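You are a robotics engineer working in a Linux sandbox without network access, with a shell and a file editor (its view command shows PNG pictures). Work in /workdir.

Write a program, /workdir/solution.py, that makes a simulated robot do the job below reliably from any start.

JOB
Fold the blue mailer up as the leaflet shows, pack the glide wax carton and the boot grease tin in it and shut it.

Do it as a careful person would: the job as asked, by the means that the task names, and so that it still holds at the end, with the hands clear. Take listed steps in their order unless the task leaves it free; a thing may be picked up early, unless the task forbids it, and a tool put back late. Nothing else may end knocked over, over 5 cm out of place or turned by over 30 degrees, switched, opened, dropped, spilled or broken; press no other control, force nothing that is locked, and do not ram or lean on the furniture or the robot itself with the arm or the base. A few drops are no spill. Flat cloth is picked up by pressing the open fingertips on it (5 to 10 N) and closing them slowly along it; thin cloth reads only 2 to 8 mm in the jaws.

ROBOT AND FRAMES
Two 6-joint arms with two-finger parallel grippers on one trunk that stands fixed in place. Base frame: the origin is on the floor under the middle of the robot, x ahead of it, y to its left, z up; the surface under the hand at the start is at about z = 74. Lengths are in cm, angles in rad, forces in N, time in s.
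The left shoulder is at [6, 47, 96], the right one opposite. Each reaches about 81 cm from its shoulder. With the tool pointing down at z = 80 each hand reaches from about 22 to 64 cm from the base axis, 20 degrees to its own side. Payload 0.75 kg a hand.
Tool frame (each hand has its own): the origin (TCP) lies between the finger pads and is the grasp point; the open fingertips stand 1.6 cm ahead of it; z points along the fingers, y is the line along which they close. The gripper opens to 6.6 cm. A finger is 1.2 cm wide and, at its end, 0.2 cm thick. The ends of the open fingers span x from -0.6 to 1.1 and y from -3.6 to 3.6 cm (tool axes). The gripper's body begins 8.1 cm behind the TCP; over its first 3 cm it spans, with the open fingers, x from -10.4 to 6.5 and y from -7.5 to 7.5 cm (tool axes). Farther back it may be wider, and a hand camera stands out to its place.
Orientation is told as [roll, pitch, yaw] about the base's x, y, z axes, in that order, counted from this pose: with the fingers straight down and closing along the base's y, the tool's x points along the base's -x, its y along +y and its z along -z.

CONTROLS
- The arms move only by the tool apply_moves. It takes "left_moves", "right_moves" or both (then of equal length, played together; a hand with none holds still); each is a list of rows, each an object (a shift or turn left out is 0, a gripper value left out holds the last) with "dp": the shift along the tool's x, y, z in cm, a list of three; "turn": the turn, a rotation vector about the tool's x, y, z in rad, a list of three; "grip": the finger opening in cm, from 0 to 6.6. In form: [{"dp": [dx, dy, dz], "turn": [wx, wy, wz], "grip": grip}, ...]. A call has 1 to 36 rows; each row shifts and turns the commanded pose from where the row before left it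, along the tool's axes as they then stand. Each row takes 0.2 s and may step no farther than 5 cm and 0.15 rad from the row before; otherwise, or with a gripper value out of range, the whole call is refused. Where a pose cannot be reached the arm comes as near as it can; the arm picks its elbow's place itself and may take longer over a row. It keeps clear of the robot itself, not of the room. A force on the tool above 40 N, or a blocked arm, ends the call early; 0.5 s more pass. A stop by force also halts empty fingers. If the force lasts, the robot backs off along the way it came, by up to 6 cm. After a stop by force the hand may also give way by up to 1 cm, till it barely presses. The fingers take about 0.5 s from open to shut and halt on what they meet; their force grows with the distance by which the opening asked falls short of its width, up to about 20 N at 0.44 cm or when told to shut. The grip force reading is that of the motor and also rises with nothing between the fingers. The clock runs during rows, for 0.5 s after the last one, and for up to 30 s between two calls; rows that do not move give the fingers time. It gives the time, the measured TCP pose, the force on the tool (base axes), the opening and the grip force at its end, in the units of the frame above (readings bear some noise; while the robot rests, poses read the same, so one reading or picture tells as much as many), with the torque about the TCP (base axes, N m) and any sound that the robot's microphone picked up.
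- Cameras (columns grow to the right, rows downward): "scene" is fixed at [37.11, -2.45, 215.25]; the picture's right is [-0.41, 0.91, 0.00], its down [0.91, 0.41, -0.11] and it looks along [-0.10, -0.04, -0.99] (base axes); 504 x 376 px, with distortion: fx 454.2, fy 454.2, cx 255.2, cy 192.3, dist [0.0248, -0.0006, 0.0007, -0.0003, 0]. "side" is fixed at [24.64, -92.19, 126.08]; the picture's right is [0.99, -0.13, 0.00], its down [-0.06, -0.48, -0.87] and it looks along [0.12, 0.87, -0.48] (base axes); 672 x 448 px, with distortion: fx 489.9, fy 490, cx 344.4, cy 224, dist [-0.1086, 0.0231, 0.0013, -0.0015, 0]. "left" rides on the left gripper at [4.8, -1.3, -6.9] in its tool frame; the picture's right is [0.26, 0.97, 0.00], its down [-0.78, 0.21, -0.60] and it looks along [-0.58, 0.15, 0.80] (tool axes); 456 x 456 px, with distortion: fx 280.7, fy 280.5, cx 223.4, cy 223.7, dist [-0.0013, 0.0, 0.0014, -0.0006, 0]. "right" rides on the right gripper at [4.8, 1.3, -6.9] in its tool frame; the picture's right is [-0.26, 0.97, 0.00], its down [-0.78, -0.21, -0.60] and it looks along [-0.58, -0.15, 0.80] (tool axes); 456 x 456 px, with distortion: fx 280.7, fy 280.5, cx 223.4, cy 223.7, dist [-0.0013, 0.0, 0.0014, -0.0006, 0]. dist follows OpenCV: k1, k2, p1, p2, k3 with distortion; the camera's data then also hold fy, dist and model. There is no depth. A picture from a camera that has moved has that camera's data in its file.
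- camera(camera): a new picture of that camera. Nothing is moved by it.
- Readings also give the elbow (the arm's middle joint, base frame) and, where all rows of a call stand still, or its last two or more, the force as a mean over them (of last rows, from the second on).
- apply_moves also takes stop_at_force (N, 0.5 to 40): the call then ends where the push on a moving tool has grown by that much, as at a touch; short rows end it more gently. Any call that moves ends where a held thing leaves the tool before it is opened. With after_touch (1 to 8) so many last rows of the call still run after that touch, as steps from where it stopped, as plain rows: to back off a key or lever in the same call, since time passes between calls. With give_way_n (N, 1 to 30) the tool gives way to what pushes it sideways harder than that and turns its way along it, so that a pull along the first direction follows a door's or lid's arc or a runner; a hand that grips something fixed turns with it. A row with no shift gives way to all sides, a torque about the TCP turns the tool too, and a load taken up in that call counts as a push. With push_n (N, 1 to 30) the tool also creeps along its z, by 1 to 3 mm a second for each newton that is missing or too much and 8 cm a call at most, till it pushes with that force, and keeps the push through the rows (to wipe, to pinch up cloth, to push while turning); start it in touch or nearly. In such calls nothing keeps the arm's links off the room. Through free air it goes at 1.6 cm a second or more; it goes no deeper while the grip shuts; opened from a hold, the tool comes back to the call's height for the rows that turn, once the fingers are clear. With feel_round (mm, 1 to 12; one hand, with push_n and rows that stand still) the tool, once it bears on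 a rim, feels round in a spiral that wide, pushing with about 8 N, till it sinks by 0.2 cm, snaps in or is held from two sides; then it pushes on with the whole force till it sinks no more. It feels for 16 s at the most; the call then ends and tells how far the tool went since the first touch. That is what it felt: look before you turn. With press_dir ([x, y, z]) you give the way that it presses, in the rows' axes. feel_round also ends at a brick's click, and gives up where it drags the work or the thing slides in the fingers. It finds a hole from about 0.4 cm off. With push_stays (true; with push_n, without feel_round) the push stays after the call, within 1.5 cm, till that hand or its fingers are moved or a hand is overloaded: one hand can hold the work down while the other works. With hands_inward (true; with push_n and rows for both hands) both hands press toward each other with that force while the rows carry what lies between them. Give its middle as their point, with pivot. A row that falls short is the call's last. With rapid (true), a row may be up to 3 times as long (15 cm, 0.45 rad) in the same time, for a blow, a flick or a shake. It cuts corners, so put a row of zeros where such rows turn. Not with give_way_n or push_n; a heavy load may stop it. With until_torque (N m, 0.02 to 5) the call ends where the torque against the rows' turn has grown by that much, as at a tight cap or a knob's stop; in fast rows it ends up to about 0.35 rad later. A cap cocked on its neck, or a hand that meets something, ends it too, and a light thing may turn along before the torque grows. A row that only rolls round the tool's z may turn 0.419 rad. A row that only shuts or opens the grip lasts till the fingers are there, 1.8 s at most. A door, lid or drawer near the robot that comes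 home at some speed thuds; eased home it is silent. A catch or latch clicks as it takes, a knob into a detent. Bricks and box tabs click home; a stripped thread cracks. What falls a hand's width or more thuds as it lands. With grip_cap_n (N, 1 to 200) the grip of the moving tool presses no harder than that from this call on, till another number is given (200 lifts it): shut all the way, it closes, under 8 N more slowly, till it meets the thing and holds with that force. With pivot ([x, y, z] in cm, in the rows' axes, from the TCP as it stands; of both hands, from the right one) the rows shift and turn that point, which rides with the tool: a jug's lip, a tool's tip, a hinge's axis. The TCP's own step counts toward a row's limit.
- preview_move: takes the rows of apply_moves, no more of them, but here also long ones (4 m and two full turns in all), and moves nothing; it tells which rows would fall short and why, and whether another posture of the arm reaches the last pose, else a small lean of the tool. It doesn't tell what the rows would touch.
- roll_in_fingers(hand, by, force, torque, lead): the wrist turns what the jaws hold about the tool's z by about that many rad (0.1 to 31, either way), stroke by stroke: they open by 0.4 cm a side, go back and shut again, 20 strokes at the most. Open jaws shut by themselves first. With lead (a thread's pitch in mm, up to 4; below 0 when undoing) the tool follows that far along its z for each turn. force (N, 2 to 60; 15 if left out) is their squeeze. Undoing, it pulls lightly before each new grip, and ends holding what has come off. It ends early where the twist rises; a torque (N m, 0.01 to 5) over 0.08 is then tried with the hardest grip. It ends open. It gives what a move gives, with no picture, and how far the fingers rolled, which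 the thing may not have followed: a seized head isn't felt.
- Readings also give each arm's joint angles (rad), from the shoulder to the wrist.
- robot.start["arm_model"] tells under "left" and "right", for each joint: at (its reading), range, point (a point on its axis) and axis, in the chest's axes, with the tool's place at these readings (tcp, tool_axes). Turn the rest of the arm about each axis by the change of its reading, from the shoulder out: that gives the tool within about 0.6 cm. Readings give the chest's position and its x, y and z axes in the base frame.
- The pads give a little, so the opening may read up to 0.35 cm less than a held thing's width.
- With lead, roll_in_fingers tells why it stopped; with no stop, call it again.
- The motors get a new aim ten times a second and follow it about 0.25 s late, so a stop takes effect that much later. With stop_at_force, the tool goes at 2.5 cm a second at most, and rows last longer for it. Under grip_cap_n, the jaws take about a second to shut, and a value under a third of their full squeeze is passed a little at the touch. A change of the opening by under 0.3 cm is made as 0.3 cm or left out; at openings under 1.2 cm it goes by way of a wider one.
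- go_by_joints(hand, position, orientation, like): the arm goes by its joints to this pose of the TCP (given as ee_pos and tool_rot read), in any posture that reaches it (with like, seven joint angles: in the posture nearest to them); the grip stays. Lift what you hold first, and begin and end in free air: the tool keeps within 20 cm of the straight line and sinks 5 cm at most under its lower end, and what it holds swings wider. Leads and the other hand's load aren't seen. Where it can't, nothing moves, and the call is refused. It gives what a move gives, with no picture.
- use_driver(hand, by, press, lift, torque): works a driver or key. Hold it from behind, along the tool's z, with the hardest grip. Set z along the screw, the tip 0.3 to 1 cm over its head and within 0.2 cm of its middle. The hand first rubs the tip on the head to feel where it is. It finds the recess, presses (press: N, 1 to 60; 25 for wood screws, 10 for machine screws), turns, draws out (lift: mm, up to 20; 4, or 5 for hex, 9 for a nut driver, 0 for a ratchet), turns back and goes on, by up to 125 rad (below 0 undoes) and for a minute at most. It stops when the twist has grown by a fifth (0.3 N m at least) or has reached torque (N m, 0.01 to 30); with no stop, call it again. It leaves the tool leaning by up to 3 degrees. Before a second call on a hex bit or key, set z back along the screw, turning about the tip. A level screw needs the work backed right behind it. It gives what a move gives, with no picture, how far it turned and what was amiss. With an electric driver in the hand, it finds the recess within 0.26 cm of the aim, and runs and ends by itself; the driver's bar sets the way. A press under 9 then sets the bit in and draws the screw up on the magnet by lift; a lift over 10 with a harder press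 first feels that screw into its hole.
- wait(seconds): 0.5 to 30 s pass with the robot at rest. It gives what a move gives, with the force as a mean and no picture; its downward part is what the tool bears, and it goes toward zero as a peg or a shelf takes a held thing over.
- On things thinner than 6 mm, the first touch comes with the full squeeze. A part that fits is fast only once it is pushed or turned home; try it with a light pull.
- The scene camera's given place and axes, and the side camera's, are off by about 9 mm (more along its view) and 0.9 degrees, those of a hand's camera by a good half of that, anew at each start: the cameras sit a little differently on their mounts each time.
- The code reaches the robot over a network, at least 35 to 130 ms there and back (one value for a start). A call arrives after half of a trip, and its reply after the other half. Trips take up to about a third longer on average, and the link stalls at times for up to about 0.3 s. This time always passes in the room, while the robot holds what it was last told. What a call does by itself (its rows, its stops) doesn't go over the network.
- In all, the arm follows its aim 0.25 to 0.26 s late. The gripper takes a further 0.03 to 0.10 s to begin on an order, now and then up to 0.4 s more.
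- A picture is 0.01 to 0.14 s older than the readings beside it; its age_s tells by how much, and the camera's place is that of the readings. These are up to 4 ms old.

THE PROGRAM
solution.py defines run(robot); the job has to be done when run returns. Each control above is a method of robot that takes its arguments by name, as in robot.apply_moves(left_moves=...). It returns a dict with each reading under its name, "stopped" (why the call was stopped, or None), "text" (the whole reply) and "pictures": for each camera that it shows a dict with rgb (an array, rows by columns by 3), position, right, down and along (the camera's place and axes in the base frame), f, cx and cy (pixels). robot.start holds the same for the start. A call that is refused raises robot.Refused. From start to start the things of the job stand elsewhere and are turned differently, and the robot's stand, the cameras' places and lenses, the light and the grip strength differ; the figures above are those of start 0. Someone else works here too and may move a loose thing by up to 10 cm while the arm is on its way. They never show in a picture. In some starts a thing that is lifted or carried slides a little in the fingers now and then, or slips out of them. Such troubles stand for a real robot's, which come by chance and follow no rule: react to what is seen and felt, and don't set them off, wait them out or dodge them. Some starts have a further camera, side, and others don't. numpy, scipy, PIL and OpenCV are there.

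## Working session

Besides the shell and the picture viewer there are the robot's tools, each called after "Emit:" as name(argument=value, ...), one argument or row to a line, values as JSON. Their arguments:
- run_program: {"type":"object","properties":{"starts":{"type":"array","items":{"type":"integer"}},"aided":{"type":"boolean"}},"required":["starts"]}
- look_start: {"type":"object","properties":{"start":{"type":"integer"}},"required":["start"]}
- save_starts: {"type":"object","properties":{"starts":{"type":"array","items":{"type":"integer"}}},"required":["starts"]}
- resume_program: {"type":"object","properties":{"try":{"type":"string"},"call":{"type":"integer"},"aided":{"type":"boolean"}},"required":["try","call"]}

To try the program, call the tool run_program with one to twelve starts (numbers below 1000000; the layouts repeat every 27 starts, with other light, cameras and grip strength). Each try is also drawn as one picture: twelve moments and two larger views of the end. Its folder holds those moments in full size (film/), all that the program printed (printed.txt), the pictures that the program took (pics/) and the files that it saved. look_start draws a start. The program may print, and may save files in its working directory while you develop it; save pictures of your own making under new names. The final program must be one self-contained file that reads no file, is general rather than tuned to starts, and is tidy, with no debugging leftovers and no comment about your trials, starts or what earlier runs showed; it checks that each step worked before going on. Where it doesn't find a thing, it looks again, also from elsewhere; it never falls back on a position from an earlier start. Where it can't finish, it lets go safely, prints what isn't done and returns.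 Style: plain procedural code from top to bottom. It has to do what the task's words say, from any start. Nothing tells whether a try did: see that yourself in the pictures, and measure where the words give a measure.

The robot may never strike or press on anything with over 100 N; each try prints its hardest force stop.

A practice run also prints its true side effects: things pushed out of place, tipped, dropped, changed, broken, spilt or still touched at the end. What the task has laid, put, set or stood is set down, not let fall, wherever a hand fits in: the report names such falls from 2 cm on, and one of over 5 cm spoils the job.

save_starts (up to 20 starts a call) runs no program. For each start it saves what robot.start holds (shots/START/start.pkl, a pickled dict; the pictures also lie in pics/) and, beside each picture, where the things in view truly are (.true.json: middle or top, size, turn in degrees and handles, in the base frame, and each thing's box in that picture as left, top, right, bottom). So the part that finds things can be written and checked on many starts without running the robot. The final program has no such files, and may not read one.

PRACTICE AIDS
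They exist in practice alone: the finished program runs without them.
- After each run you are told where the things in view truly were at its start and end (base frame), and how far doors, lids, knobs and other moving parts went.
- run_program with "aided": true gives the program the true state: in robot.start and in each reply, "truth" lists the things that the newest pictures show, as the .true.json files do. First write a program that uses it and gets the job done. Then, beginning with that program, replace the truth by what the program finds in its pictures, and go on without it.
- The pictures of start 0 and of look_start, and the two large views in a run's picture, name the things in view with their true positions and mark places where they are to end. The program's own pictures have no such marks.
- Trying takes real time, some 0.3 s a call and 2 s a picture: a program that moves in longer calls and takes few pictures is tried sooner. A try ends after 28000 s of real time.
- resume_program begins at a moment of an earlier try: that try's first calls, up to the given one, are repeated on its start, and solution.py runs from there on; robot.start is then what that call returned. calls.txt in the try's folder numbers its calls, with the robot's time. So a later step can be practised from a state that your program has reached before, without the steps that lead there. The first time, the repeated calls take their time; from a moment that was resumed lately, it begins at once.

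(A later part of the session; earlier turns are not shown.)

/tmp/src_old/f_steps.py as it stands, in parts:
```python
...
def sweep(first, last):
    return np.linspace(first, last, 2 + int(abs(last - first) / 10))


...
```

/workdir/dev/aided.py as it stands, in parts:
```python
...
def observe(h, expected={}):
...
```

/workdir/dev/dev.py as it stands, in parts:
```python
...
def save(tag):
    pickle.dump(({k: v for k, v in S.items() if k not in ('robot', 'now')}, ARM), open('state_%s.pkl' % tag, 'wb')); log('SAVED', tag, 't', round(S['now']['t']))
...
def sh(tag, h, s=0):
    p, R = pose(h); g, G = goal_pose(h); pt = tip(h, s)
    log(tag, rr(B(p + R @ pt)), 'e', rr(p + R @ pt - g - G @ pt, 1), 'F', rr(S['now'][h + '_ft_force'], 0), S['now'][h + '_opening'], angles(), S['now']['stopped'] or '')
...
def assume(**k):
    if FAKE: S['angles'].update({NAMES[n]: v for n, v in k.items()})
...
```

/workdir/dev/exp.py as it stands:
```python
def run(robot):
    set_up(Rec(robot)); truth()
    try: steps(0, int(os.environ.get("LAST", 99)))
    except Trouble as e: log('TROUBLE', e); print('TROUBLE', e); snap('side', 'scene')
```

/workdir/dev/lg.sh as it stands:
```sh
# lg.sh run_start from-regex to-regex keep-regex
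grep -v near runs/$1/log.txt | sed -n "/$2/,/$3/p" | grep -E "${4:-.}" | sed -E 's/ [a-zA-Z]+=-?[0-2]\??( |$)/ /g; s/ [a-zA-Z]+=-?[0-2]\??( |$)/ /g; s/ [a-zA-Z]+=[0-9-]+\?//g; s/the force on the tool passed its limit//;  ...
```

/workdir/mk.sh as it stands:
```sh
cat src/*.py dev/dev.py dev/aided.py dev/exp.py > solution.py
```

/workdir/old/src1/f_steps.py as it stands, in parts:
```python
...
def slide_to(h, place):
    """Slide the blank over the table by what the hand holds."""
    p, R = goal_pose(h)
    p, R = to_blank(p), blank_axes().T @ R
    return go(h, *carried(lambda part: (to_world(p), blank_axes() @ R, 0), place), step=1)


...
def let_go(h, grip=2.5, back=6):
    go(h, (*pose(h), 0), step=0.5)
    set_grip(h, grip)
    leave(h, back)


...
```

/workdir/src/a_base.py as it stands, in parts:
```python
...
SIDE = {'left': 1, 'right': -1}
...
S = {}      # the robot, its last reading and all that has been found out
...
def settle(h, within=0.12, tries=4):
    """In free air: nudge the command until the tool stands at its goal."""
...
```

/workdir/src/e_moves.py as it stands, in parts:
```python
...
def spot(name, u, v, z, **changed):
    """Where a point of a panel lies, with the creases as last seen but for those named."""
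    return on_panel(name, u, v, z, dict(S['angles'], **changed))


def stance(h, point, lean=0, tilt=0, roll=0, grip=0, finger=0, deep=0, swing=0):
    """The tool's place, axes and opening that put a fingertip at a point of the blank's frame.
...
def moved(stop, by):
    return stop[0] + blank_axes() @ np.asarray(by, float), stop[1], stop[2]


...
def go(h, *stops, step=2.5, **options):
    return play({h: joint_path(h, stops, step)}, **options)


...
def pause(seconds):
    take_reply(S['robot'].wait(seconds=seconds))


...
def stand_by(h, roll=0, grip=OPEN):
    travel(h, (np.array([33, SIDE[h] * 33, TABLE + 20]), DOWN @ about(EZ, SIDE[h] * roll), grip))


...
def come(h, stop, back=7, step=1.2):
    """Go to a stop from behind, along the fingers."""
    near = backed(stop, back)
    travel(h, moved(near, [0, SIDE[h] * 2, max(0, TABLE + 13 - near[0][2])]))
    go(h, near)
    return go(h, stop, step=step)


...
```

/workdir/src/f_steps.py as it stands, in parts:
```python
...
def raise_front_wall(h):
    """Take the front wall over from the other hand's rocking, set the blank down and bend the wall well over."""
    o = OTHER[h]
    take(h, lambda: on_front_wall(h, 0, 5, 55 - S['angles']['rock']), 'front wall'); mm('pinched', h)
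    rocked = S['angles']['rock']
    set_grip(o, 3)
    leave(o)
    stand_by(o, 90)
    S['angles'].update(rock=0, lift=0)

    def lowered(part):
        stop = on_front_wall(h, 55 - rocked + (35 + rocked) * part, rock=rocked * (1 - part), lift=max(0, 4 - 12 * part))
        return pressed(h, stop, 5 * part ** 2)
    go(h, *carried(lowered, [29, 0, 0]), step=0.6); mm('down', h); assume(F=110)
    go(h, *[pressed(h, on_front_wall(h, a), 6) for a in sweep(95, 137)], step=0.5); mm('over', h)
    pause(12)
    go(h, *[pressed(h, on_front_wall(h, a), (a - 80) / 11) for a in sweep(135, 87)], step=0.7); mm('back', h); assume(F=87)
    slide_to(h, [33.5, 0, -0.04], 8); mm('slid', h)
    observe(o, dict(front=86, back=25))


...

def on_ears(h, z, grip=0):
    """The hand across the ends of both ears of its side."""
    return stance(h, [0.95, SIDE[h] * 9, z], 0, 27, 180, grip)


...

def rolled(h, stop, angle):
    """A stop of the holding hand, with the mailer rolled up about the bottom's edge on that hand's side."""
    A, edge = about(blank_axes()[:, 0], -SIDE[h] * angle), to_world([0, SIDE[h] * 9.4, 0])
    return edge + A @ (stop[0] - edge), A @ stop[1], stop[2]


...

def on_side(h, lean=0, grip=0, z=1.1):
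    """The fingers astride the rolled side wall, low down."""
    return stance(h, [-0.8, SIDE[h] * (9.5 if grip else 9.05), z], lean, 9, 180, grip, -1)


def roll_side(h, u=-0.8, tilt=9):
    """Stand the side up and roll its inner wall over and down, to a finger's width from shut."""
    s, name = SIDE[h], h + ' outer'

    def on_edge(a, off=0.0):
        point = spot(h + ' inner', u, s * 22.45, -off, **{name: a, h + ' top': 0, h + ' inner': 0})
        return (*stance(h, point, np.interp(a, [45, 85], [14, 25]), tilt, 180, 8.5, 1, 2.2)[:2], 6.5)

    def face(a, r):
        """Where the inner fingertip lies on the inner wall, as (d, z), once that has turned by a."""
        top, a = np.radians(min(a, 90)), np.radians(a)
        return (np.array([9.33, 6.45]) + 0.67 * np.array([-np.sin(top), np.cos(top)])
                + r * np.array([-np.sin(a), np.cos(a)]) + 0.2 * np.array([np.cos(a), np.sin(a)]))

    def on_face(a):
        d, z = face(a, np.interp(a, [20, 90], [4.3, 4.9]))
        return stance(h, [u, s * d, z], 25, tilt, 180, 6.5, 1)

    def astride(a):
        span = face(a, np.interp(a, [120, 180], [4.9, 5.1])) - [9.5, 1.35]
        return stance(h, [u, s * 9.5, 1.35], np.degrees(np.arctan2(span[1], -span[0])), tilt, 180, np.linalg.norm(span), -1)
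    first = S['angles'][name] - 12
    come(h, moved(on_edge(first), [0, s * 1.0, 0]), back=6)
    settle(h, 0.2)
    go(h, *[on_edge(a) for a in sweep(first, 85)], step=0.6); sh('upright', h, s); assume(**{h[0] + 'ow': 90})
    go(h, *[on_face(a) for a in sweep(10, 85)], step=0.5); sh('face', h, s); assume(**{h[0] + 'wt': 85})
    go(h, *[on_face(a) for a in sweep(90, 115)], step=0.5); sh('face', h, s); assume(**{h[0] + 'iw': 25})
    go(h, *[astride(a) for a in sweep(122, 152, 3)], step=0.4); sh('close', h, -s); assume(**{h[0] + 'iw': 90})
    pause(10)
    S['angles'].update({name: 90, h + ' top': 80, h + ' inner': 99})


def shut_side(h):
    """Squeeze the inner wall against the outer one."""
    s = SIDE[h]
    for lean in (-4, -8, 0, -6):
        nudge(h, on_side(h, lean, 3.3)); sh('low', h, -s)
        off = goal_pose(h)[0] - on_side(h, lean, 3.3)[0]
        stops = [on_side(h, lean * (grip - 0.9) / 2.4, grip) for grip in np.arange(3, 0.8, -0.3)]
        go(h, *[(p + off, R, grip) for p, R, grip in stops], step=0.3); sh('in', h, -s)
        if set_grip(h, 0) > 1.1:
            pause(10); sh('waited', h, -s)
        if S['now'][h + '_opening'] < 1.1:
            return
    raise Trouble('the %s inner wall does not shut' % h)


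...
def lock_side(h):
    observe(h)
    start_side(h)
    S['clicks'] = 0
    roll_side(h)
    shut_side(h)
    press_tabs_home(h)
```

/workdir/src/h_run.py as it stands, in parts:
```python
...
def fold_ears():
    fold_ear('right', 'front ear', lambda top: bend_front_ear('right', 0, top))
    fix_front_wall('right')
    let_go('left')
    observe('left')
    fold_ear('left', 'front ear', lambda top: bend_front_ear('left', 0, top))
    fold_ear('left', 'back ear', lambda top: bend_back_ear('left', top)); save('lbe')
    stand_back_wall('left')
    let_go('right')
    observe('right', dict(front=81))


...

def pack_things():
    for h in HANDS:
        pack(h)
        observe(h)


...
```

```bash
cd /workdir; for s in 0 15 25 2; do echo == $s; W=150 dev/lg.sh 054_start$s "SAVED lbe" " in " | sed -E 's/ (rbe|rfe|lbe|lfe)=(8|9)[0-9]//g' | head -24; done
```

```text
== 0
325 SAVED lbe t 591
332 wall t34 [3.56,8.86,4.39] e [0.3,-0.5,0.8] F [-3,1,15] 0.22 M[34.1,0.4],0 B=71 F=85 
342 obs l M[34.1,0.5],0 B=33 F=85
349 wall t34 [2.7,9.02,3.63] e [0.3,-0.4,0.6] F [-4,-0,12] 0.22 M[34.1,0.5],0 B=83 F=85 
359 obs l M[34.1,0.5],0 B=42 F=85
367 wall t31 [2.46,8.92,3.16] e [0.4,-0.5,0.5] F [-2,-0,12] 0.22 M[34.2,0.4],0 B=89 F=85 
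375 obs r M[34.2,0.4],0 B=89 F=81
375 SAVED fold_ears t 684
375 == lock_sides
379 both [0.92,-8.95,1.88] e [-0,0.1,0.1] F [-4,-5,4] 0.22 M[34.3,0.4],0 B=89 F=81 
380 light [0.95,-8.91,1.84] e [0,0.1,0.1] F [-4,-8,4] 0.24 M[34.3,0.4],0 B=89 F=81 
381 press12 [1.02,-9.19,1.88] e [0.7,0.6,1.2] F [4,6,12] 0.24 M[34.3,0.4],0 B=89 
382 press18 [0.94,-9.26,1.77] e [0.9,1,1.7] F [6,7,16] 0.26 M[34.3,0.4],0 B=89 
383   STOP None ["e arm can: row 1 (row 1: the arm would meet the robot's body; short by 0.3 cm and 0.0 rad)"]
383 press24 [0.96,-9.26,1.78] e [0,0,0] F [5,7,16] 0.26 M[34.3,0.4],0 B=89 
384   STOP None ["arm can: row 1 (row 1: the arm would meet the robot's body; short by 0.9 cm and 0.017 rad)"]
384 press30 [0.96,-9.26,1.78] e [0,0,0] F [5,6,15] 0.26 M[34.3,0.4],0 B=89 
385   STOP None ["e arm can: row 1 (row 1: the arm would meet the robot's body; short by 0.4 cm and 0.0 rad)"]
385 firm [1.02,-9.29,1.75] e [-0,0,0] F [5,7,16] 0.24 M[34.3,0.4],0 B=89 
386 eased [0.99,-9.31,1.74] e [0.4,0.2,0.5] F [6,7,16] 0.24 M[34.3,0.4],0 B=89 
392 slid [-0.47,-9.33,1.42] e [-0.9,0.5,0.6] F [-7,-6,22] 0.22 M[34.4,0.3],2,t3 B=92 F=81 row=3 
396 obs l M[34.4,0.3],2,t2 B=92 F=81 
397 rolled [0.5,-10.04,1.41] e [-0.3,-0.4,-0] F [3,7,3] 0.22 M[34.1,-0.2],2,t10 B=92 F=80 row=10 
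400 under [-3.73,20.56,0.27] e [-0.3,0.7,-0.7] F [-9,16,22] 5.33 M[34,-0.3],2,t11 B=92 F=80 low=-5 row=10 
== 15
329 SAVED lbe t 595
337 wall t33 [3.14,9.34,3.99] e [0.2,-0,0.6] F [2,-4,4] 0.19 M[34.2,-0.1],-6 B=75 F=86 
347 obs l M[34.3,-0.1],-6 B=36 F=86
355 wall t34 [2.41,9.14,3.71] e [0.2,-0.3,0.9] F [-2,1,13] 0.19 M[34.3,-0.1],-6 B=86 F=86 
365 obs l M[34.3,-0.1],-6 B=44 F=86
374 wall t29 [2.42,9.25,3.07] e [0.4,-0.2,0.4] F [5,-8,-0] 0.19 M[34.3,-0.1],-6 B=88 F=86 
382 obs r M[34.2,0],-5 B=88 F=82
382 SAVED fold_ears t 692
382 == lock_sides
389 both [0.83,-9.09,1.85] e [-0.1,-0.1,0.1] F [4,10,-1] 0.19 M[34.2,0],-5 B=88 
390 light [0.78,-9.06,1.91] e [-0.1,-0.1,0.1] F [2,5,0] 0.24 M[34.1,0],-5 B=88 
391 press12 [0.67,-9.15,1.65] e [0.3,0.7,0.9] F [0,2,10] 0.24 M[34.1,0],-6 B=90 
392   STOP None ["e arm can: row 1 (row 1: the arm would meet the robot's body; short by 0.3 cm and 0.0 rad)"]
392 press18 [0.68,-9.15,1.65] e [-0,0,-0] F [2,4,10] 0.24 M[34.2,0],-6 B=90 
393   STOP None ["arm can: row 1 (row 1: the arm would meet the robot's body; short by 0.9 cm and 0.017 rad)"]
393 press24 [0.71,-9.14,1.66] e [0,0,-0] F [3,3,10] 0.24 M[34.1,0],-6 B=90 
394   STOP None ["arm can: row 1 (row 1: the arm would meet the robot's body; short by 0.9 cm and 0.017 rad)"]
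394 press30 [0.68,-9.22,1.62] e [-0,0,-0] F [2,2,10] 0.24 M[34.1,0],-6 B=90 
395 firm [0.65,-9.18,1.57] e [-0,0,-0] F [3,5,7] 0.19 M[34.1,0],-6 B=90 
396 eased [0.59,-9.22,1.47] e [0,0.3,0.4] F [-2,-4,16] 0.22 M[34.2,0],-6,t1 B=92 
402 slid [-0.36,-9.15,1.41] e [-0.6,0.5,0.7] F [-4,-1,23] 0.19 M[34.6,-0.1],1,t1 B=92 F=81 
406 obs l M[34.7,-0.1],1,t1 B=92 F=81
407 rolled [0.58,-9.59,1.43] e [-0.1,-0.2,0.1] F [5,9,2] 0.19 M[34.5,-0.4],1,t8 B=92 F=81 row=8 
410 under [-3.62,19.62,0.73] e [-0.1,-0.3,-0.1] F [-3,3,6] 5.47 M[34.5,-0.4],1,t8 B=92 F=81 row=8 
== 25
304 SAVED lbe t 559
313 wall t34 [3.2,9.08,4.26] e [0.1,-0.3,0.8] F [-2,2,10] 0.2 M[33.5,0.2],-2 B=72 F=86 
323 obs l M[33.6,0.2],-2 B=34 F=86
330 wall t34 [2.84,9.2,3.62] e [0.4,-0.2,0.7] F [-1,1,13] 0.2 M[33.6,0.2],-2 B=83 F=86 
340 obs l M[33.6,0.1],-2 B=43 F=86
346 wall t30 [2.38,9.24,3.21] e [0.3,-0.2,0.5] F [-1,-1,13] 0.2 M[33.6,0.1],-2 B=88 F=86 
354 obs r M[33.6,0.1],-2 B=89 F=81
354 SAVED fold_ears t 653
354 == lock_sides
358 both [1.08,-9,1.75] e [0.2,-0,-0] F [-4,-6,3] 0.2 M[33.6,0.1],-2 B=90 
359 light [1.07,-8.88,1.76] e [0.1,0.1,-0] F [-3,-7,3] 0.23 M[33.6,0.1],-2 B=90 
360 press12 [1.03,-9.1,1.51] e [0.7,0.7,1] F [6,11,11] 0.23 M[33.6,0.1],-2 B=92 
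361 press18 [0.82,-9.26,1.01] e [0.8,1,1.3] F [6,10,13] 0.27 M[33.6,0.1],-2 B=92 
362   STOP None ["e arm can: row 3 (row 3: the arm would meet the robot's body; short by 0.3 cm and 0.0 rad)"]
362 press24 [0.79,-9.31,0.81] e [-0,0,0] F [7,9,14] 0.27 M[33.6,0.1],-2 B=92 F=81 
363 firm [0.79,-9.31,0.81] e [0,-0,-0] F [6,9,11] 0.23 M[33.6,0.1],-2 B=92 F=81 
364 eased [0.8,-9.37,0.74] e [0.2,0.1,0.4] F [0,-3,18] 0.2 M[33.6,0.1],-2 B=92 F=81 
370 slid [-0.59,-9.12,0.75] e [-1,0.7,0.7] F [-6,1,28] 0.2 M[33.6,-0.2],1,t3 B=92 F=80 row=3 
374 obs l M[33.7,-0.2],1,t2 B=92 F=80 
375 rolled [0.61,-9.82,0.8] e [-0.3,-0.4,0] F [5,8,4] 0.2 M[33.3,-0.8],1,t9 B=92 F=80 row=10 
378 under [-3.71,20.3,0.26] e [-0.2,0.4,-0.6] F [-3,2,7] 5.46 M[33.3,-0.8],2,t10 B=92 F=80 row=10 
381 pinched [-3.79,18.48,5.25] e [-0.3,0.3,-0.7] F [3,-3,4] 0.2 M[33.5,-0.5],2,t2 B=92 F=80 liw=8 low=17 lwt=8 
382 up [-2.42,12.07,9.77] e [1,2.4,-1] F [-8,24,9] 0.27 M[34.8,-1.6],2,t1 B=92 F=80 liw=14 low=56 lwt=14 
392 obs l M[34.2,-1.3],5 B=92 F=80
== 2
348 SAVED lbe t 635
353 wall t33 [3.16,9.14,3.9] e [0.2,-0.2,0.5] F [1,-2,8] 0.17 M[35.3,0.8],0 B=74 F=86 
363 obs l M[35.3,0.7],0 B=36 F=86
368 wall t34 [2.47,9.26,3.43] e [0.2,-0.2,0.6] F [2,-4,7] 0.17 M[35.2,0.8],0 B=86 F=86 
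378 obs l M[35.2,0.8],0 B=44 F=86
383 wall t29 [2.26,9.16,3.32] e [0.2,-0.3,0.7] F [2,-4,4] 0.17 M[35.2,0.9],1 B=89 F=86 
391 obs r M[35.2,0.9],1 B=89 F=81
391 SAVED fold_ears t 723
391 == lock_sides
396 both [1.05,-8.89,1.84] e [0.1,0.1,0.1] F [-2,-5,3] 0.17 M[35.2,0.9],2 B=89 F=81 
397 light [1.15,-8.93,1.88] e [0.2,0.1,0.1] F [-0,-2,3] 0.24 M[35.3,0.9],2 B=89 F=81 
398 press12 [1.06,-9.25,1.51] e [0.8,0.6,0.8] F [5,6,9] 0.24 M[35.3,0.9],2 B=92 
399 press18 [0.7,-9.44,0.68] e [0.7,0.8,1] F [5,7,11] 0.28 M[35.2,0.9],2 B=92 F=81 
400 firm [0.65,-9.44,0.67] e [0.7,0.8,1] F [4,6,11] 0.21 M[35.2,0.9],2 B=92 F=81 
401 eased [0.68,-9.12,0.68] e [0.1,0.4,0.5] F [-6,-8,8] 0.17 M[35.2,0.9],2 B=92 F=81 
407 slid [0.48,-8.87,0.76] e [0.1,0.6,0.7] F [2,7,7] 0.17 M[36,0.7],1,t1 B=92 F=80 
411 obs l M[36,0.7],1,t1 B=92 F=80 
412 rolled [0.76,-9.55,0.86] e [0.1,0.1,0.2] F [3,8,0] 0.17 M[36.1,0.6],2,t8 B=92 F=80 row=8 
415 under [-3.31,19.95,1.18] e [0.2,0.1,0.4] F [-3,3,6] 5.46 M[36,0.6],2,t8 B=92 F=79 row=8 
418 pinched [-3.34,18.28,6.09] e [0.1,0.1,0.2] F [3,-2,3] 0.17 M[36.1,0.6],2,t2 B=92 F=79 liw=4 low=24 lwt=5 
419 up [-2.24,11.81,10.66] e [1.2,2.2,-0.1] F [-9,26,8] 0.24 M[37.1,-0.6],2,t3 B=92 F=79 liw=14 low=56 lwt=13 row=3 
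429 obs l M[36.3,0],4 B=92 F=79
434 upright [0.94,12.2,10.69] e [1.3,1.7,-0.1] F [-8,21,11] 6.4 M[37.5,-1.3],2,t3 B=92 F=79 liw=15 low=55 lwt=14 row=3 
435   STOP stopped in row 10 (left hand):  at 40 N 
```

```bash
cd /workdir; python3 - <<'E'
s=open('src/f_steps.py').read()
a=s.index('def on_ears'); b=s.index('def rolled')
s=s[:a]+s[b:]
s=s.replace("slide_to(h, [33.5, 0, -0.04], 8)","slide_to(h, [33.5, 0, -0.12], 8)")
a=s.index('def on_side'); b=s.index('def shut_side')
s=s[:a]+'''def on_side(h, lean=0, grip=0, z=1.1):
    """The fingers astride the rolled side wall, low down."""
    return stance(h, [-1.2, SIDE[h] * (9.5 if grip else 9.05), z], lean, 8, 180, grip, -1)


def on_inner_wall(angle, r):
    """Where a fingertip lies on a side's inner wall, r cm from its top, once that has turned by angle: (d, z)."""
    top, a = np.radians(min(angle, 90)), np.radians(angle)
    return (np.array([9.33, 6.45]) + 0.67 * np.array([-np.sin(top), np.cos(top)])
            + r * np.array([-np.sin(a), np.cos(a)]) + 0.2 * np.array([np.cos(a), np.sin(a)]))


def roll_side(h, u=-2.2):
    """Stand the side up and roll its inner wall over and down, to a finger's width from shut."""
    s, name = SIDE[h], h + ' outer'

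    def on_edge(a):
        point = spot(h + ' inner', u, s * 22.45, 0, **{name: a, h + ' top': 0, h + ' inner': 0})
        return (*stance(h, point, np.interp(a, [45, 85], [14, 25]), 6, 180, 9, 1, 3)[:2], 6.5)

    def on_face(a, lean=25, tilt=6, swing=0, grip=6.5):
        d, z = on_inner_wall(a, 3.1)
        return stance(h, [u, s * d, z], lean, tilt, 180, grip, 1, swing=swing)

    def astride(a):
        outer = np.array([9.5, np.interp(a, [120, 150], [3.2, 1.35])])
        span = on_inner_wall(a, np.interp(a, [118, 150], [3.1, 5])) - outer
        lean = np.degrees(np.arctan2(span[1], -span[0]))
        return stance(h, [np.interp(a, [120, 150], [u, -1.2]), s * 9.5, outer[1]], lean, 7, 180, np.linalg.norm(span), -1)
    first = S['angles'][name] - 12
    come(h, moved(on_edge(first), [0, s * 1.0, 0]), back=6)
    settle(h, 0.2)
    go(h, *[on_edge(a) for a in sweep(first, 85)], step=0.6); sh('upright', h, s); assume(**{h[0] + 'ow': 90})
    go(h, *[on_face(a, np.interp(a, [50, 100], [25, 14])) for a in sweep(10, 104)], step=0.5); sh('face', h, s); assume(**{h[0] + 'wt': 85, h[0] + 'iw': 15})
    if S['angles']['front'] < 88:
        swung = [on_face(106, 14, 6 - w / 6, -w) for w in sweep(10, 75)]
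        go(h, *swung, step=0.6); sh('swung', h, s)
        go(h, *[on_face(108, 14, -6.5, -75, grip) for grip in np.arange(6, 3.7, -0.44)], step=0.3); sh('nudged', h, s); assume(F=90)
        go(h, on_face(120, 14, -6.5, -75, 3.8), step=0.3); sh('nudged', h, s)
        go(h, *[on_face(120, 14, -6.5, -75, grip) for grip in (4.7, 5.6, 6.5)], step=0.4)
        go(h, *[on_face(120, 14, 6 - w / 6, -w) for w in sweep(70, 0)], step=0.6)
    else:
        go(h, on_face(112, 14), on_face(120, 14), step=0.4)
    sh('face', h, s); assume(**{h[0] + 'iw': 30})
    go(h, *[astride(a) for a in sweep(122, 152, 3)], step=0.4); sh('close', h, -s); assume(**{h[0] + 'iw': 90})
    pause(10)
    S['angles'].update({name: 90, h + ' top': 80, h + ' inner': 99, 'front': 89.5})


'''+s[b:]
open('src/f_steps.py','w').write(s)
s=open('src/h_run.py').read()
a=s.index("    observe('right', dict(front=81))"); b=s.index('def pack_things')
s=s[:a]+'''    S['angles']['front'] = 81


def lock_sides():
    lock_side('right'); save('right')
    let_go('left')
    slide_to('right', [35, 0, 0.1], 8)
    lock_side('left')
    let_go('right', 2.5, 8)
    stand_by('right', 90)
    slide_to('left', [33, 0, 0.06])
    let_go('left', 2.5, 8)
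    observe('left', dict(front=89.5, back=90))


'''+s[b:]
open('src/h_run.py','w').write(s)
E
./mk.sh; python3 dev/fake.py start 25 v 2>&1 | sed -n '/== lock_sides/,/SAVED lock/p' | grep -E "near|wrist|==|TROUBLE|SAVED|Error|line|upright|face|swung|nudged|close" | cut -c1-60 | head -52 | tr '\n' ';'; python3 dev/fake.py start 25 v 2>&1 | tail -3
```

```text
286 == lock_sides;296   wrist 0.13;298   wrist 0.13;310 upright [-1.89,-10.49,9.97] e [0,0,-0] F [1,-0,-1] 6.5 M;310   near rrail/right inner=0.6;311 face [-2.23,-5.6,5.89] e [0,-0,-0] F [1,-0,-1] 6.5 M[22.;312 swung [-2.21,-5.6,5.79] e [-0,-0,-0] F [1,-0,-1] 6.5 M[2;313 nudged [-2.21,-5.62,5.69] e [0,-0,-0] F [1,-0,-1] 3.7999;314 nudged [-2.21,-5.85,5.08] e [-0,-0,0] F [1,-0,-1] 3.8 M[;316 face [-2.23,-5.88,5.07] e [0,0,-0] F [1,-0,-1] 6.5 M[22.;317 close [-1.23,-9.5,1.35] e [0,-0,0] F [1,-0,-1] 3.4530025;329 SAVED right t 0;345   wrist 0.18;347   wrist 0.18;359 upright [-1.89,10.49,9.97] e [-0,0,0] F [1,-2,-0] 6.5 M[;359   near lrail/left inner=0.6;360 face [-2.23,5.6,5.89] e [0,0,0] F [1,-2,-0] 6.5 M[22.3,-;361 face [-2.23,5.88,5.07] e [-0,0,0] F [1,-2,-0] 6.5 M[22.3;362 close [-1.23,9.5,1.35] e [0,0,0] F [1,-2,-0] 3.453002500;379   near lcam/left wing=0.6;387 SAVED lock_sides t 0;489 SAVED shut_mailer t 0

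dry run ok
```

```bash
cd /workdir && ls && wc -l src/*.py dev/dev.py dev/aided.py dev/exp.py && cat src/a_base.py
```

```text
dev
mk.sh
old
pics
runs
shots
solution.py
src
start0
v
  215 src/a_base.py
  176 src/b_cal.py
   47 src/c_box.py
  209 src/e_moves.py
   30 src/e_survey.py
  117 src/e_things.py
  349 src/f_steps.py
   76 src/g_lid.py
   78 src/h_run.py
  104 dev/dev.py
   42 dev/aided.py
    4 dev/exp.py
 1447 total
import re

import numpy as np
import cv2
from scipy.ndimage import map_coordinates
from scipy.spatial.transform import Rotation

# ---------------------------------------------------------------- geometry

HANDS = ('left', 'right')
SIDE = {'left': 1, 'right': -1}
OTHER = {'left': 'right', 'right': 'left'}
JOINTS = [0, 1, 3, 4, 5, 6]
DOWN = np.diag([-1.0, 1.0, -1.0])
EX, EY, EZ = np.eye(3)
TABLE = 74.0
OPEN = 6.6

S = {}      # the robot, its last reading and all that has been found out
ARM = {}    # for each hand: its model, its calibration and its command


class Trouble(Exception):
    """A step of the job could not be done."""


def unit(v):
    v = np.asarray(v, float)
    return v / np.linalg.norm(v)


def turn(v):
    """The rotation matrix of a rotation vector."""
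    return cv2.Rodrigues(np.asarray(v, float))[0]


def turn_of(R):
    return Rotation.from_matrix(R).as_rotvec()


def about(axis, degrees):
    return turn(np.asarray(axis, float) * np.radians(degrees))


def from_rpy(rpy):
    return Rotation.from_euler('xyz', rpy).as_matrix() @ DOWN


def aim(z, y):
    """Tool axes with the fingers along z, closing as nearly along y as may be."""
    z = unit(z)
    y = unit(np.asarray(y, float) - z * np.dot(y, z))
    return np.stack([np.cross(y, z), y, z], 1)


# ---------------------------------------------------------------- the arms

# Calibration: joint offsets, the foot's shift and turn, the camera's shift and
# turn on its mount, and joint errors that vary over a turn. These are their spreads.
CAL_SPREAD = np.r_[[0.05] * 6, [0.3] * 3, [0.008] * 3, [0.7] * 3, [0.008] * 3, [0.008] * 12]


def set_up(robot):
    S.update(robot=robot, now=robot.start, clicks=0)
    for h in HANDS:
        m = robot.start['arm_model'][h]
        chest = np.array([0, 0, round(robot.start['chest position'][2])])
        u, _, vt = np.linalg.svd(np.array(m['tool_axes']).T)
        p, R = read_pose(h)
        pic = robot.start['pictures'][h]
        u2, _, vt2 = np.linalg.svd(R.T @ np.array([pic['right'], pic['down'], pic['along']]).T)
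        ARM[h] = dict(at=np.array(m['at'])[JOINTS], point=np.array(m['point'])[JOINTS] + chest,
                      axis=np.array([unit(m['axis'][j]) for j in JOINTS]), range=np.array(m['range'])[JOINTS],
                      tcp=np.array(m['tcp']) + chest, axes=u @ vt,
                      cam_at=R.T @ (np.array(pic['position']) - p), cam_axes=u2 @ vt2,
                      cal=np.zeros(len(CAL_SPREAD)), sag=np.zeros(6), grip=OPEN)
        take_over(h)


def take_reply(reply):
    S['now'] = reply
    S['clicks'] += reply['text'].count('click')


def read_pose(h):
    return np.array(S['now'][h + '_ee_pos'], float), from_rpy(S['now'][h + '_tool_rot'])


def joints(h):
    return np.array(S['now'][h + '_joint angles'], float)[JOINTS]


def take_over(h):
    """Begin anew from where the arm stands: its command is its measured pose."""
    ARM[h].update(sent=read_pose(h), goal=joints(h), way=np.zeros(6), trim=np.zeros(6))


def chain(h, q):
    """Tool place, tool axes, and each joint's point and axis, by the robot's own model."""
    a = ARM[h]
    R, t, points, axes = np.eye(3), np.zeros(3), [], []
    for j in range(6):
        points.append(R @ a['point'][j] + t)
        axes.append(R @ a['axis'][j])
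        R = R @ turn(a['axis'][j] * (q[j] - a['at'][j]))
        t = points[-1] - R @ a['point'][j]
    return R @ a['tcp'] + t, R @ a['axes'], np.array(points), np.array(axes)


def true_chain(h, q, cal=None):
    """The same with the calibration applied."""
    k = ARM[h]['cal'] if cal is None else cal
    p, R, points, axes = chain(h, q + k[:6] + k[18:24] * np.sin(q) + k[24:30] * np.cos(q))
    B, foot = turn(k[9:12]), ARM[h]['point'][0]
    return B @ (p - foot) + foot + k[6:9], B @ R, (points - foot) @ B.T + foot + k[6:9], axes @ B.T


def pose(h):
    """Where the tool truly is."""
    return true_chain(h, joints(h))[:2]


def goal_pose(h):
    """Where the tool was last sent."""
    return true_chain(h, ARM[h]['goal'])[:2]


def solve_arm(h, p, R, q):
    """Joint angles near q that put the tool at p, R, and by how many cm they miss (a wrong roll counts little)."""
    low, high = (ARM[h]['range'] + [0.06, -0.06]).T
    for _ in range(60):
        at, A, points, axes = true_chain(h, q)
        miss = np.r_[p - at, 20 * turn_of(R @ A.T)]
        if np.abs(miss).max() < 0.004:
            break
        J = np.vstack([np.cross(axes, at - points).T, 20 * axes.T])
        step = np.linalg.solve(J.T @ J + 0.3 * np.eye(6), J.T @ miss)
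        q = np.clip(q + step * min(1, 0.3 / np.abs(step).max()), low, high)
    return q, np.abs(np.r_[miss[:3], miss[3:] @ R * [1, 1, 0.25]]).max()


def joint_path(h, stops, step):
    """Joint angles and openings, row by row, along straight lines through (place, axes, opening) stops."""
    q, grip = ARM[h]['goal'], ARM[h]['grip']
    p0, R0 = goal_pose(h)
    path = []
    for p1, R1, grip1 in stops:
        w = turn_of(R1 @ R0.T)
        n = max(1, int(np.ceil(max(np.linalg.norm(p1 - p0) / step, np.linalg.norm(w) / min(0.1, 0.04 + 0.03 * step)))))
        grip = grip if grip1 is None else grip1
        for i in range(1, n + 1):
            q, miss = solve_arm(h, p0 + (p1 - p0) * i / n, turn(w * i / n) @ R0, q)
            if miss > 1.0:
                raise Trouble('the %s hand cannot reach %s' % (h, np.round(p1, 1)))
            path.append((q, grip))
        p0, R0 = p1, R1
    return path


def rows_for(h, path):
    """Rows that lead the soft joints along a path, making up for their sag and friction."""
    a, rows = ARM[h], []
    for q, grip in path:
        a['way'] = np.clip(a['way'] + (q - a['goal']) / 0.002, -1, 1)
        a['goal'], a['grip'] = q, grip
        p, R = chain(h, q)[:2]
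        reach = np.linalg.norm((p - 11 * R[:, 2] - a['point'][0])[:2])
        sag = np.array([0, 0.38 * reach - 11, 2.5, 1, 0, 0]) / 1000 + a['sag']
        rub = np.array([2, 0.3 * reach, 7.5, 3, 4, 4]) / 1000
        p1, R1 = chain(h, q + a['way'] * rub - sag + a['trim'])[:2]
        p0, R0 = a['sent']
        w = turn_of(R0.T @ R1)
        n = max(1, int(np.ceil(max(np.linalg.norm(p1 - p0) / 4.9, np.linalg.norm(w) / 0.148))))
        for i in range(n):
            R = R0 @ turn(w * i / n)
            rows.append({'dp': (R.T @ (p1 - p0) / n).tolist(), 'turn': (w / n).tolist(), 'grip': float(grip)})
        a['sent'] = p1, R1
    return rows


def play(paths, rest=0, **options):
    """Run joint paths of one or both hands. False if the call was stopped by more than card sliding off a finger."""
    rows = {h: rows_for(h, path) for h, path in paths.items()}
    n = max(len(r) for r in rows.values()) + rest
    for r in rows.values():
        r += [{'dp': [0, 0, 0]}] * (n - len(r))
    for i in range(0, n, 36):
        take_reply(S['robot'].apply_moves(**{h + '_moves': r[i:i + 36] for h, r in rows.items()}, **options))
        why = S['now']['stopped'] or ''
        if why or 'out of reach' in S['now']['text']:
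            whole = {h: paths.get(h, [(ARM[h]['goal'], ARM[h]['grip'])]) for h in HANDS}
            for h in HANDS:
                take_over(h)
            if 'left the tool' not in why:
                return False
            done = i + int(re.search(r'row (\d+)', why + ' row 36').group(1))
            return play({h: path[min(done, len(path) - 1):] for h, path in whole.items()}, rest, **options)
    return True


def settle(h, within=0.12, tries=4):
    """In free air: nudge the command until the tool stands at its goal."""
    a = ARM[h]
    for _ in range(tries):
        if np.linalg.norm(pose(h)[0] - goal_pose(h)[0]) < within:
            break
        short = a['goal'] - joints(h)
        for j in np.where(np.abs(short) * [55, 55, 35, 15, 20, 5] > within * 0.6)[0]:
            if short[j] * a['way'][j] > 0.5 * abs(short[j]):
                a['trim'][j] += short[j] * 0.8
            else:
                a['way'][j] = np.sign(short[j])
                a['trim'][j] = 0
        play({h: [(a['goal'], a['grip'])]})
    return np.linalg.norm(pose(h)[0] - goal_pose(h)[0])
```

```bash
cd /workdir && cat src/b_cal.py src/c_box.py
```

```text
# ---------------------------------------------------------------- cameras

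def view_of(pic, place, axes):
    """A camera: its picture, lens, place and axes (right, down, along as columns)."""
    return dict(rgb=pic['rgb'].astype(np.float32), f=np.array([pic['f'], pic.get('fy', pic['f'])]),
                centre=np.array([pic['cx'], pic['cy']]), dist=np.array(pic.get('dist', np.zeros(5)), float),
                at=np.array(place, float), axes=np.array(axes, float))


def hand_camera(h, q, cal=None):
    k = ARM[h]['cal'] if cal is None else cal
    p, R = true_chain(h, q, k)[:2]
    return p + R @ (ARM[h]['cam_at'] + k[12:15]), R @ turn(k[15:18]) @ ARM[h]['cam_axes']


def look(name):
    pic = S['robot'].camera(camera=name)['pictures'][name]
    if name in HANDS:
        view = view_of(pic, *hand_camera(name, joints(name)))
    else:
        view = view_of(pic, pic['position'], np.array([pic['right'], pic['down'], pic['along']]).T)
        view = shifted(view, S.get(name, np.zeros(6)))
    view.update(name=name, q={h: joints(h) for h in HANDS}, grip={h: S['now'][h + '_opening'] for h in HANDS})
    return view


def shifted(view, x):
    return dict(view, at=view['at'] + x[:3], axes=turn(x[3:6]) @ view['axes'])


def project(view, points):
    c = (np.asarray(points, float) - view['at']) @ view['axes']
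    z = np.maximum(c[..., 2], 1e-3)
    x, y = np.clip(c[..., 0] / z, -1.6, 1.6), np.clip(c[..., 1] / z, -1.6, 1.6)
    k1, k2, p1, p2, _ = view['dist']
    r2 = x * x + y * y
    d = 1 + k1 * r2 + k2 * r2 * r2
    return np.stack([x * d + 2 * p1 * x * y + p2 * (r2 + 2 * x * x),
                     y * d + p1 * (r2 + 2 * y * y) + 2 * p2 * x * y], -1) * view['f'] + view['centre']


def sample(image, uv, outside=np.nan):
    return map_coordinates(image, [uv[..., 1], uv[..., 0]], order=1, cval=outside)


def normals(view, points, along, outward):
    """Pixels of edge points and the unit vectors that point out of the edge there."""
    uv = project(view, points)
    t = project(view, points + 0.02 * along) - uv
    n = np.stack([t[:, 1], -t[:, 0]], 1) / (np.linalg.norm(t, axis=1)[:, None] + 1e-9)
    return uv, n * np.sign(((project(view, points + 0.02 * outward) - uv) * n).sum(1))[:, None]


def robust_step(residual, x, spread, scale, weight=0.25):
    """One Gauss-Newton step with a prior of zero; gives the new x and the data's information matrix."""
    r = residual(x)
    J = np.stack([(residual(x + e) - r) / 1e-4 for e in np.eye(len(x)) * 1e-4], 1)
    w = weight / (scale ** 2 + r ** 2)
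    info = J.T @ (J * w[:, None])
    return x - np.linalg.solve(info + np.diag(spread ** -2.0), J.T @ (w * r) + x / spread ** 2), info


HALF = [(-11.95, 1.0), (-11.95, 9.0), (-11.65, 9.0), (-11.65, 11.9), (-10.3, 14.2), (-6.4, 14.2), (-5.7, 14.2), (-5.7, 15.63), (-5.4, 15.63), (-5.15, 22.45), (5.15, 22.45), (5.4, 15.63), (5.7, 15.63), (5.7, 14.2), (6.4, 14.2), (10.3, 14.2), (11.65, 11.9), (11.65, 9.0), (11.94, 9.0), (12.1, 8.2), (12.6, 9.8), (13.8, 11.2), (15.3, 12.4), (17.0, 13.55), (20.4, 13.55), (22.2, 8.2), (22.9, 8.2), (22.9, 7.7), (26.5, 7.7), (27.9, 7.1), (28.5, 5.7)]


def flat_outline():
    corners = np.array(HALF + [(u, -v) for u, v in HALF[::-1]])
    points, along = [], []
    for a, b in zip(corners[:-1], corners[1:]):
        length = np.linalg.norm(b - a)
        for s in np.arange(0.3, length - 0.25, 0.35) if length > 0.9 else []:
            points.append([*(a + (b - a) * s / length), 0.3])
            along.append([*((b - a) / length), 0])
    return np.array(points), np.array(along)


def fit_flat(view, place, widths=(40, 40, 30, 20, 12, 8, 5, 3, 3)):
    """How the camera must be shifted and turned to see the flat blank at place; with its information."""
    points, along = flat_outline()
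    Rz = turn([0, 0, place[2]])
    points, along = points @ Rz.T + [place[0], place[1], TABLE], along @ Rz.T
    blue = view['rgb'][..., 2] - view['rgb'][..., 0]
    share = blue / (view['rgb'].sum(-1) + 40)
    x = np.zeros(6)
    for width in widths:
        uv, n = normals(shifted(view, x), points, along, np.cross(EZ, along))
        steps = np.arange(-width - 4, width + 4.1, 0.5)
        line = uv[:, None] + n[:, None] * steps[None, :, None]
        B, G = sample(share, line), sample(blue, line)
        fall = np.where((B[:, :-16] > 0.12) & (np.minimum(B[:, 16:], B[:, 12:-4]) < -0.02), G[:, 7:-9] - G[:, 9:-7], -1)
        fall = np.nan_to_num(fall, nan=-1)
        k, good = fall.argmax(1), fall.max(1) > 5
        if good.sum() < 30:
            return x, np.zeros((6, 6)), 9.0, 0
        near = np.take_along_axis(G, k[:, None] + np.arange(1, 15), 1)[good]
        found = steps[k[good] + 1] + 0.5 * (np.clip(near / near[:, :1], 0, 1).sum(1) - 0.5)
        target = uv[good] + n[good] * found[:, None]

        def residual(x):
            return ((project(shifted(view, x), points[good]) - target) * n[good]).sum(1)
        for _ in range(3):
            x, info = robust_step(residual, x, np.r_[[1.0] * 3, [0.08] * 3], max(0.5, width / 6))
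    return x, info, np.median(np.abs(residual(x))), int((np.abs(residual(x)) < 1).sum())


def finger_edges():
    """Points, directions and outward directions of the open fingers' edges, in tool axes."""
    out = []
    for s in (1, -1):
        for d in np.linspace(0.2, 3.2, 12):
            out.append([[-0.19 - 0.196 * d, s * 3.3, 1.64 - d], [-0.196, 0, -1], [-1, 0, 0]])
            out.append([[0.85 + 0.222 * d, s * (3.26 + 0.37 * d), 1.64 - d], [0.222, s * 0.37, -1], [1, s * 0.3, 0]])
        for x in np.linspace(-0.03, 0.69, 8):
            out.append([[x, s * 3.3, 1.64], [1, 0, 0], [0, 0, 1]])
    return np.array(out, float).transpose(1, 0, 2)


def fit_mount(h, views):
    """The hand camera's shift and turn on its mount, from where it sees its own open fingers."""
    light = np.percentile([v['rgb'].sum(-1) for v in views], 70, axis=0).astype(np.float32)
    view = dict(views[0], at=ARM[h]['cam_at'], axes=ARM[h]['cam_axes'])
    points, along, outward = finger_edges()
    across = np.arange(-1.4, 1.41, 0.07)
    grid = np.array(np.meshgrid(across, across, np.arange(-2.7, 2.71, 0.18))).reshape(3, -1).T @ view['axes'].T
    soft = cv2.GaussianBlur(np.clip(light / np.median(light), 0.5, 0.75), (0, 0), 2)
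    inner = sample(soft, project(view, (points - 0.12 * outward)[::2] - grid[:, None]), 0.6)
    outer = sample(soft, project(view, (points + 0.12 * outward)[::2] - grid[:, None]), 0.6)
    x = np.r_[grid[(outer - inner).mean(1).argmax()], 0, 0, 0]
    for width in (8, 5, 3, 2):
        uv, n = normals(shifted(view, x), points, along, outward)
        steps = np.arange(-width - 1, width + 1.1, 0.25)
        G = sample(light, uv[:, None] + n[:, None] * steps[None, :, None], 0)
        target = uv + n * steps[cv2.GaussianBlur(G[:, 8:] - G[:, :-8], (9, 1), 1.5).argmax(1) + 4][:, None]
        for _ in range(3):
            x, info = robust_step(lambda x: ((project(shifted(view, x), points) - target) * n).sum(1),
                                  x, CAL_SPREAD[12:18], max(0.4, width / 5))
    return x, info


def whitener(info, floor):
    """A matrix that scales a 6-vector's error to unit size, given its information and a least spread."""
    cov = np.linalg.inv(info + np.diag([0.1] * 3 + [10.0] * 3)) + np.diag(np.square(floor))
    return np.linalg.cholesky(np.linalg.inv(cov)).T


def calibrate(sights, mounts, place):
    """Fit both arms and the blank's place to the camera poses seen against the blank."""
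    n = len(CAL_SPREAD)
    spread = np.r_[CAL_SPREAD, CAL_SPREAD, 2, 2, 0.1]

    def residual(x):
        out = []
        for h, q, at, axes, scale in sights:
            p, R = hand_camera(h, q, x[HANDS.index(h) * n:][:n])
            Rz = turn([0, 0, place[2] + x[-1]])
            origin = np.array([place[0] + x[-3], place[1] + x[-2], TABLE])
            out.append(scale @ np.r_[Rz.T @ (p - origin) - at, turn_of(Rz.T @ R @ axes.T)])
        for h, (mount, scale) in mounts.items():
            out.append(scale @ (x[HANDS.index(h) * n:][12:18] - mount))
        return np.concatenate(out)
    x = np.r_[ARM['left']['cal'], ARM['right']['cal'], 0, 0, 0]
    for scale in (30, 10, 4, 3):
        x, _ = robust_step(residual, x, spread, scale, scale ** 2)
    ARM['left']['cal'], ARM['right']['cal'] = x[:n], x[n:2 * n]
    return np.array(place) + x[-3:], np.sqrt(np.mean(residual(x) ** 2))


def sight_of(h, view, place, **options):
    """The hand camera's pose in the blank's frame, or None if the blank was not seen well."""
    x, info, error, count = fit_flat(view, place, **options)
    if error > 0.6 or count < 70:
        return None
    seen, Rz = shifted(view, x), turn([0, 0, place[2]])
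    B = np.kron(np.eye(2), Rz)
    return (h, view['q'][h], Rz.T @ (seen['at'] - [place[0], place[1], TABLE]), Rz.T @ seen['axes'],
            whitener(B.T @ info @ B, [0.05] * 3 + [0.002] * 3))


# ---------------------------------------------------------------- the mailer

# The blank's own axes: u toward the lid, v to the left, z up, from the middle of its bottom.
CARD = 0.3


def panel_table():
    """Each panel's parent, a point on its crease, the way it points when flat, and its flat outline."""
    def both(half):
        return half + [(u, -v) for u, v in half[::-1]]
    table = {'base': (None, (0, 0), (1, 0), both([(-5.65, 9.33), (5.65, 9.33)])),
             'front': ('base', (-5.65, 0), (-1, 0), both([(-11.95, 9), (-5.65, 9)])),
             'back': ('base', (5.65, 0), (1, 0), both([(5.65, 9), (11.94, 9)])),
             'lid': ('back', (11.94, 0), (1, 0), both([(11.94, 8.2), (22.9, 8.2)])),
             'flap': ('lid', (22.9, 0), (1, 0), both([(22.9, 7.7), (26.5, 7.7), (27.9, 7.1), (28.5, 5.7)]))}
    ear = [(6.0, 9), (6.0, 14.2), (10.3, 14.2), (11.65, 11.9), (11.65, 9)]
    wing = [(12.1, 8.2), (12.6, 9.8), (13.8, 11.2), (15.3, 12.4), (17, 13.55), (20.4, 13.55), (22.2, 8.2)]
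    for h, s in SIDE.items():
        for name, parent, outline in [('front ear', 'front', [(-u, v) for u, v in ear[::-1]]),
                                      ('back ear', 'back', ear), ('wing', 'lid', wing),
                                      ('outer', 'base', [(-5.7, 9.33), (-5.7, 15.63), (5.7, 15.63), (5.7, 9.33)]),
                                      ('top', h + ' outer', [(-5.7, 15.63), (-5.7, 16.3), (5.7, 16.3), (5.7, 15.63)]),
                                      ('inner', h + ' top', [(-5.4, 16.3), (-5.15, 22.45), (5.15, 22.45), (5.4, 16.3)])]:
            table[h + ' ' + name] = (parent, (0, s * outline[0][1]), (0, s), [(u, s * v) for u, v in outline][::s])
    return table


PANELS = panel_table()


def panel_poses(angles):
    """For each panel the turn and shift that take its flat place to its folded one."""
    A, c = about(EY, angles.get('rock', 0)), np.array([5.65, 0, CARD / 2])
    poses = {'base': (A, c - A @ c + EZ * angles.get('lift', 0))}
    for name, (parent, point, way, _) in list(PANELS.items())[1:]:
        R, t = poses[parent]
        A, c = about([way[1], -way[0], 0], angles.get(name, 0)), np.array([*point, CARD / 2])
        poses[name] = R @ A, R @ (c - A @ c) + t
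    return poses


def on_panel(name, u, v, z, angles):
    """Where a point of the flat blank comes to lie."""
    R, t = panel_poses(angles)[name]
    return R @ [u, v, z] + t
```

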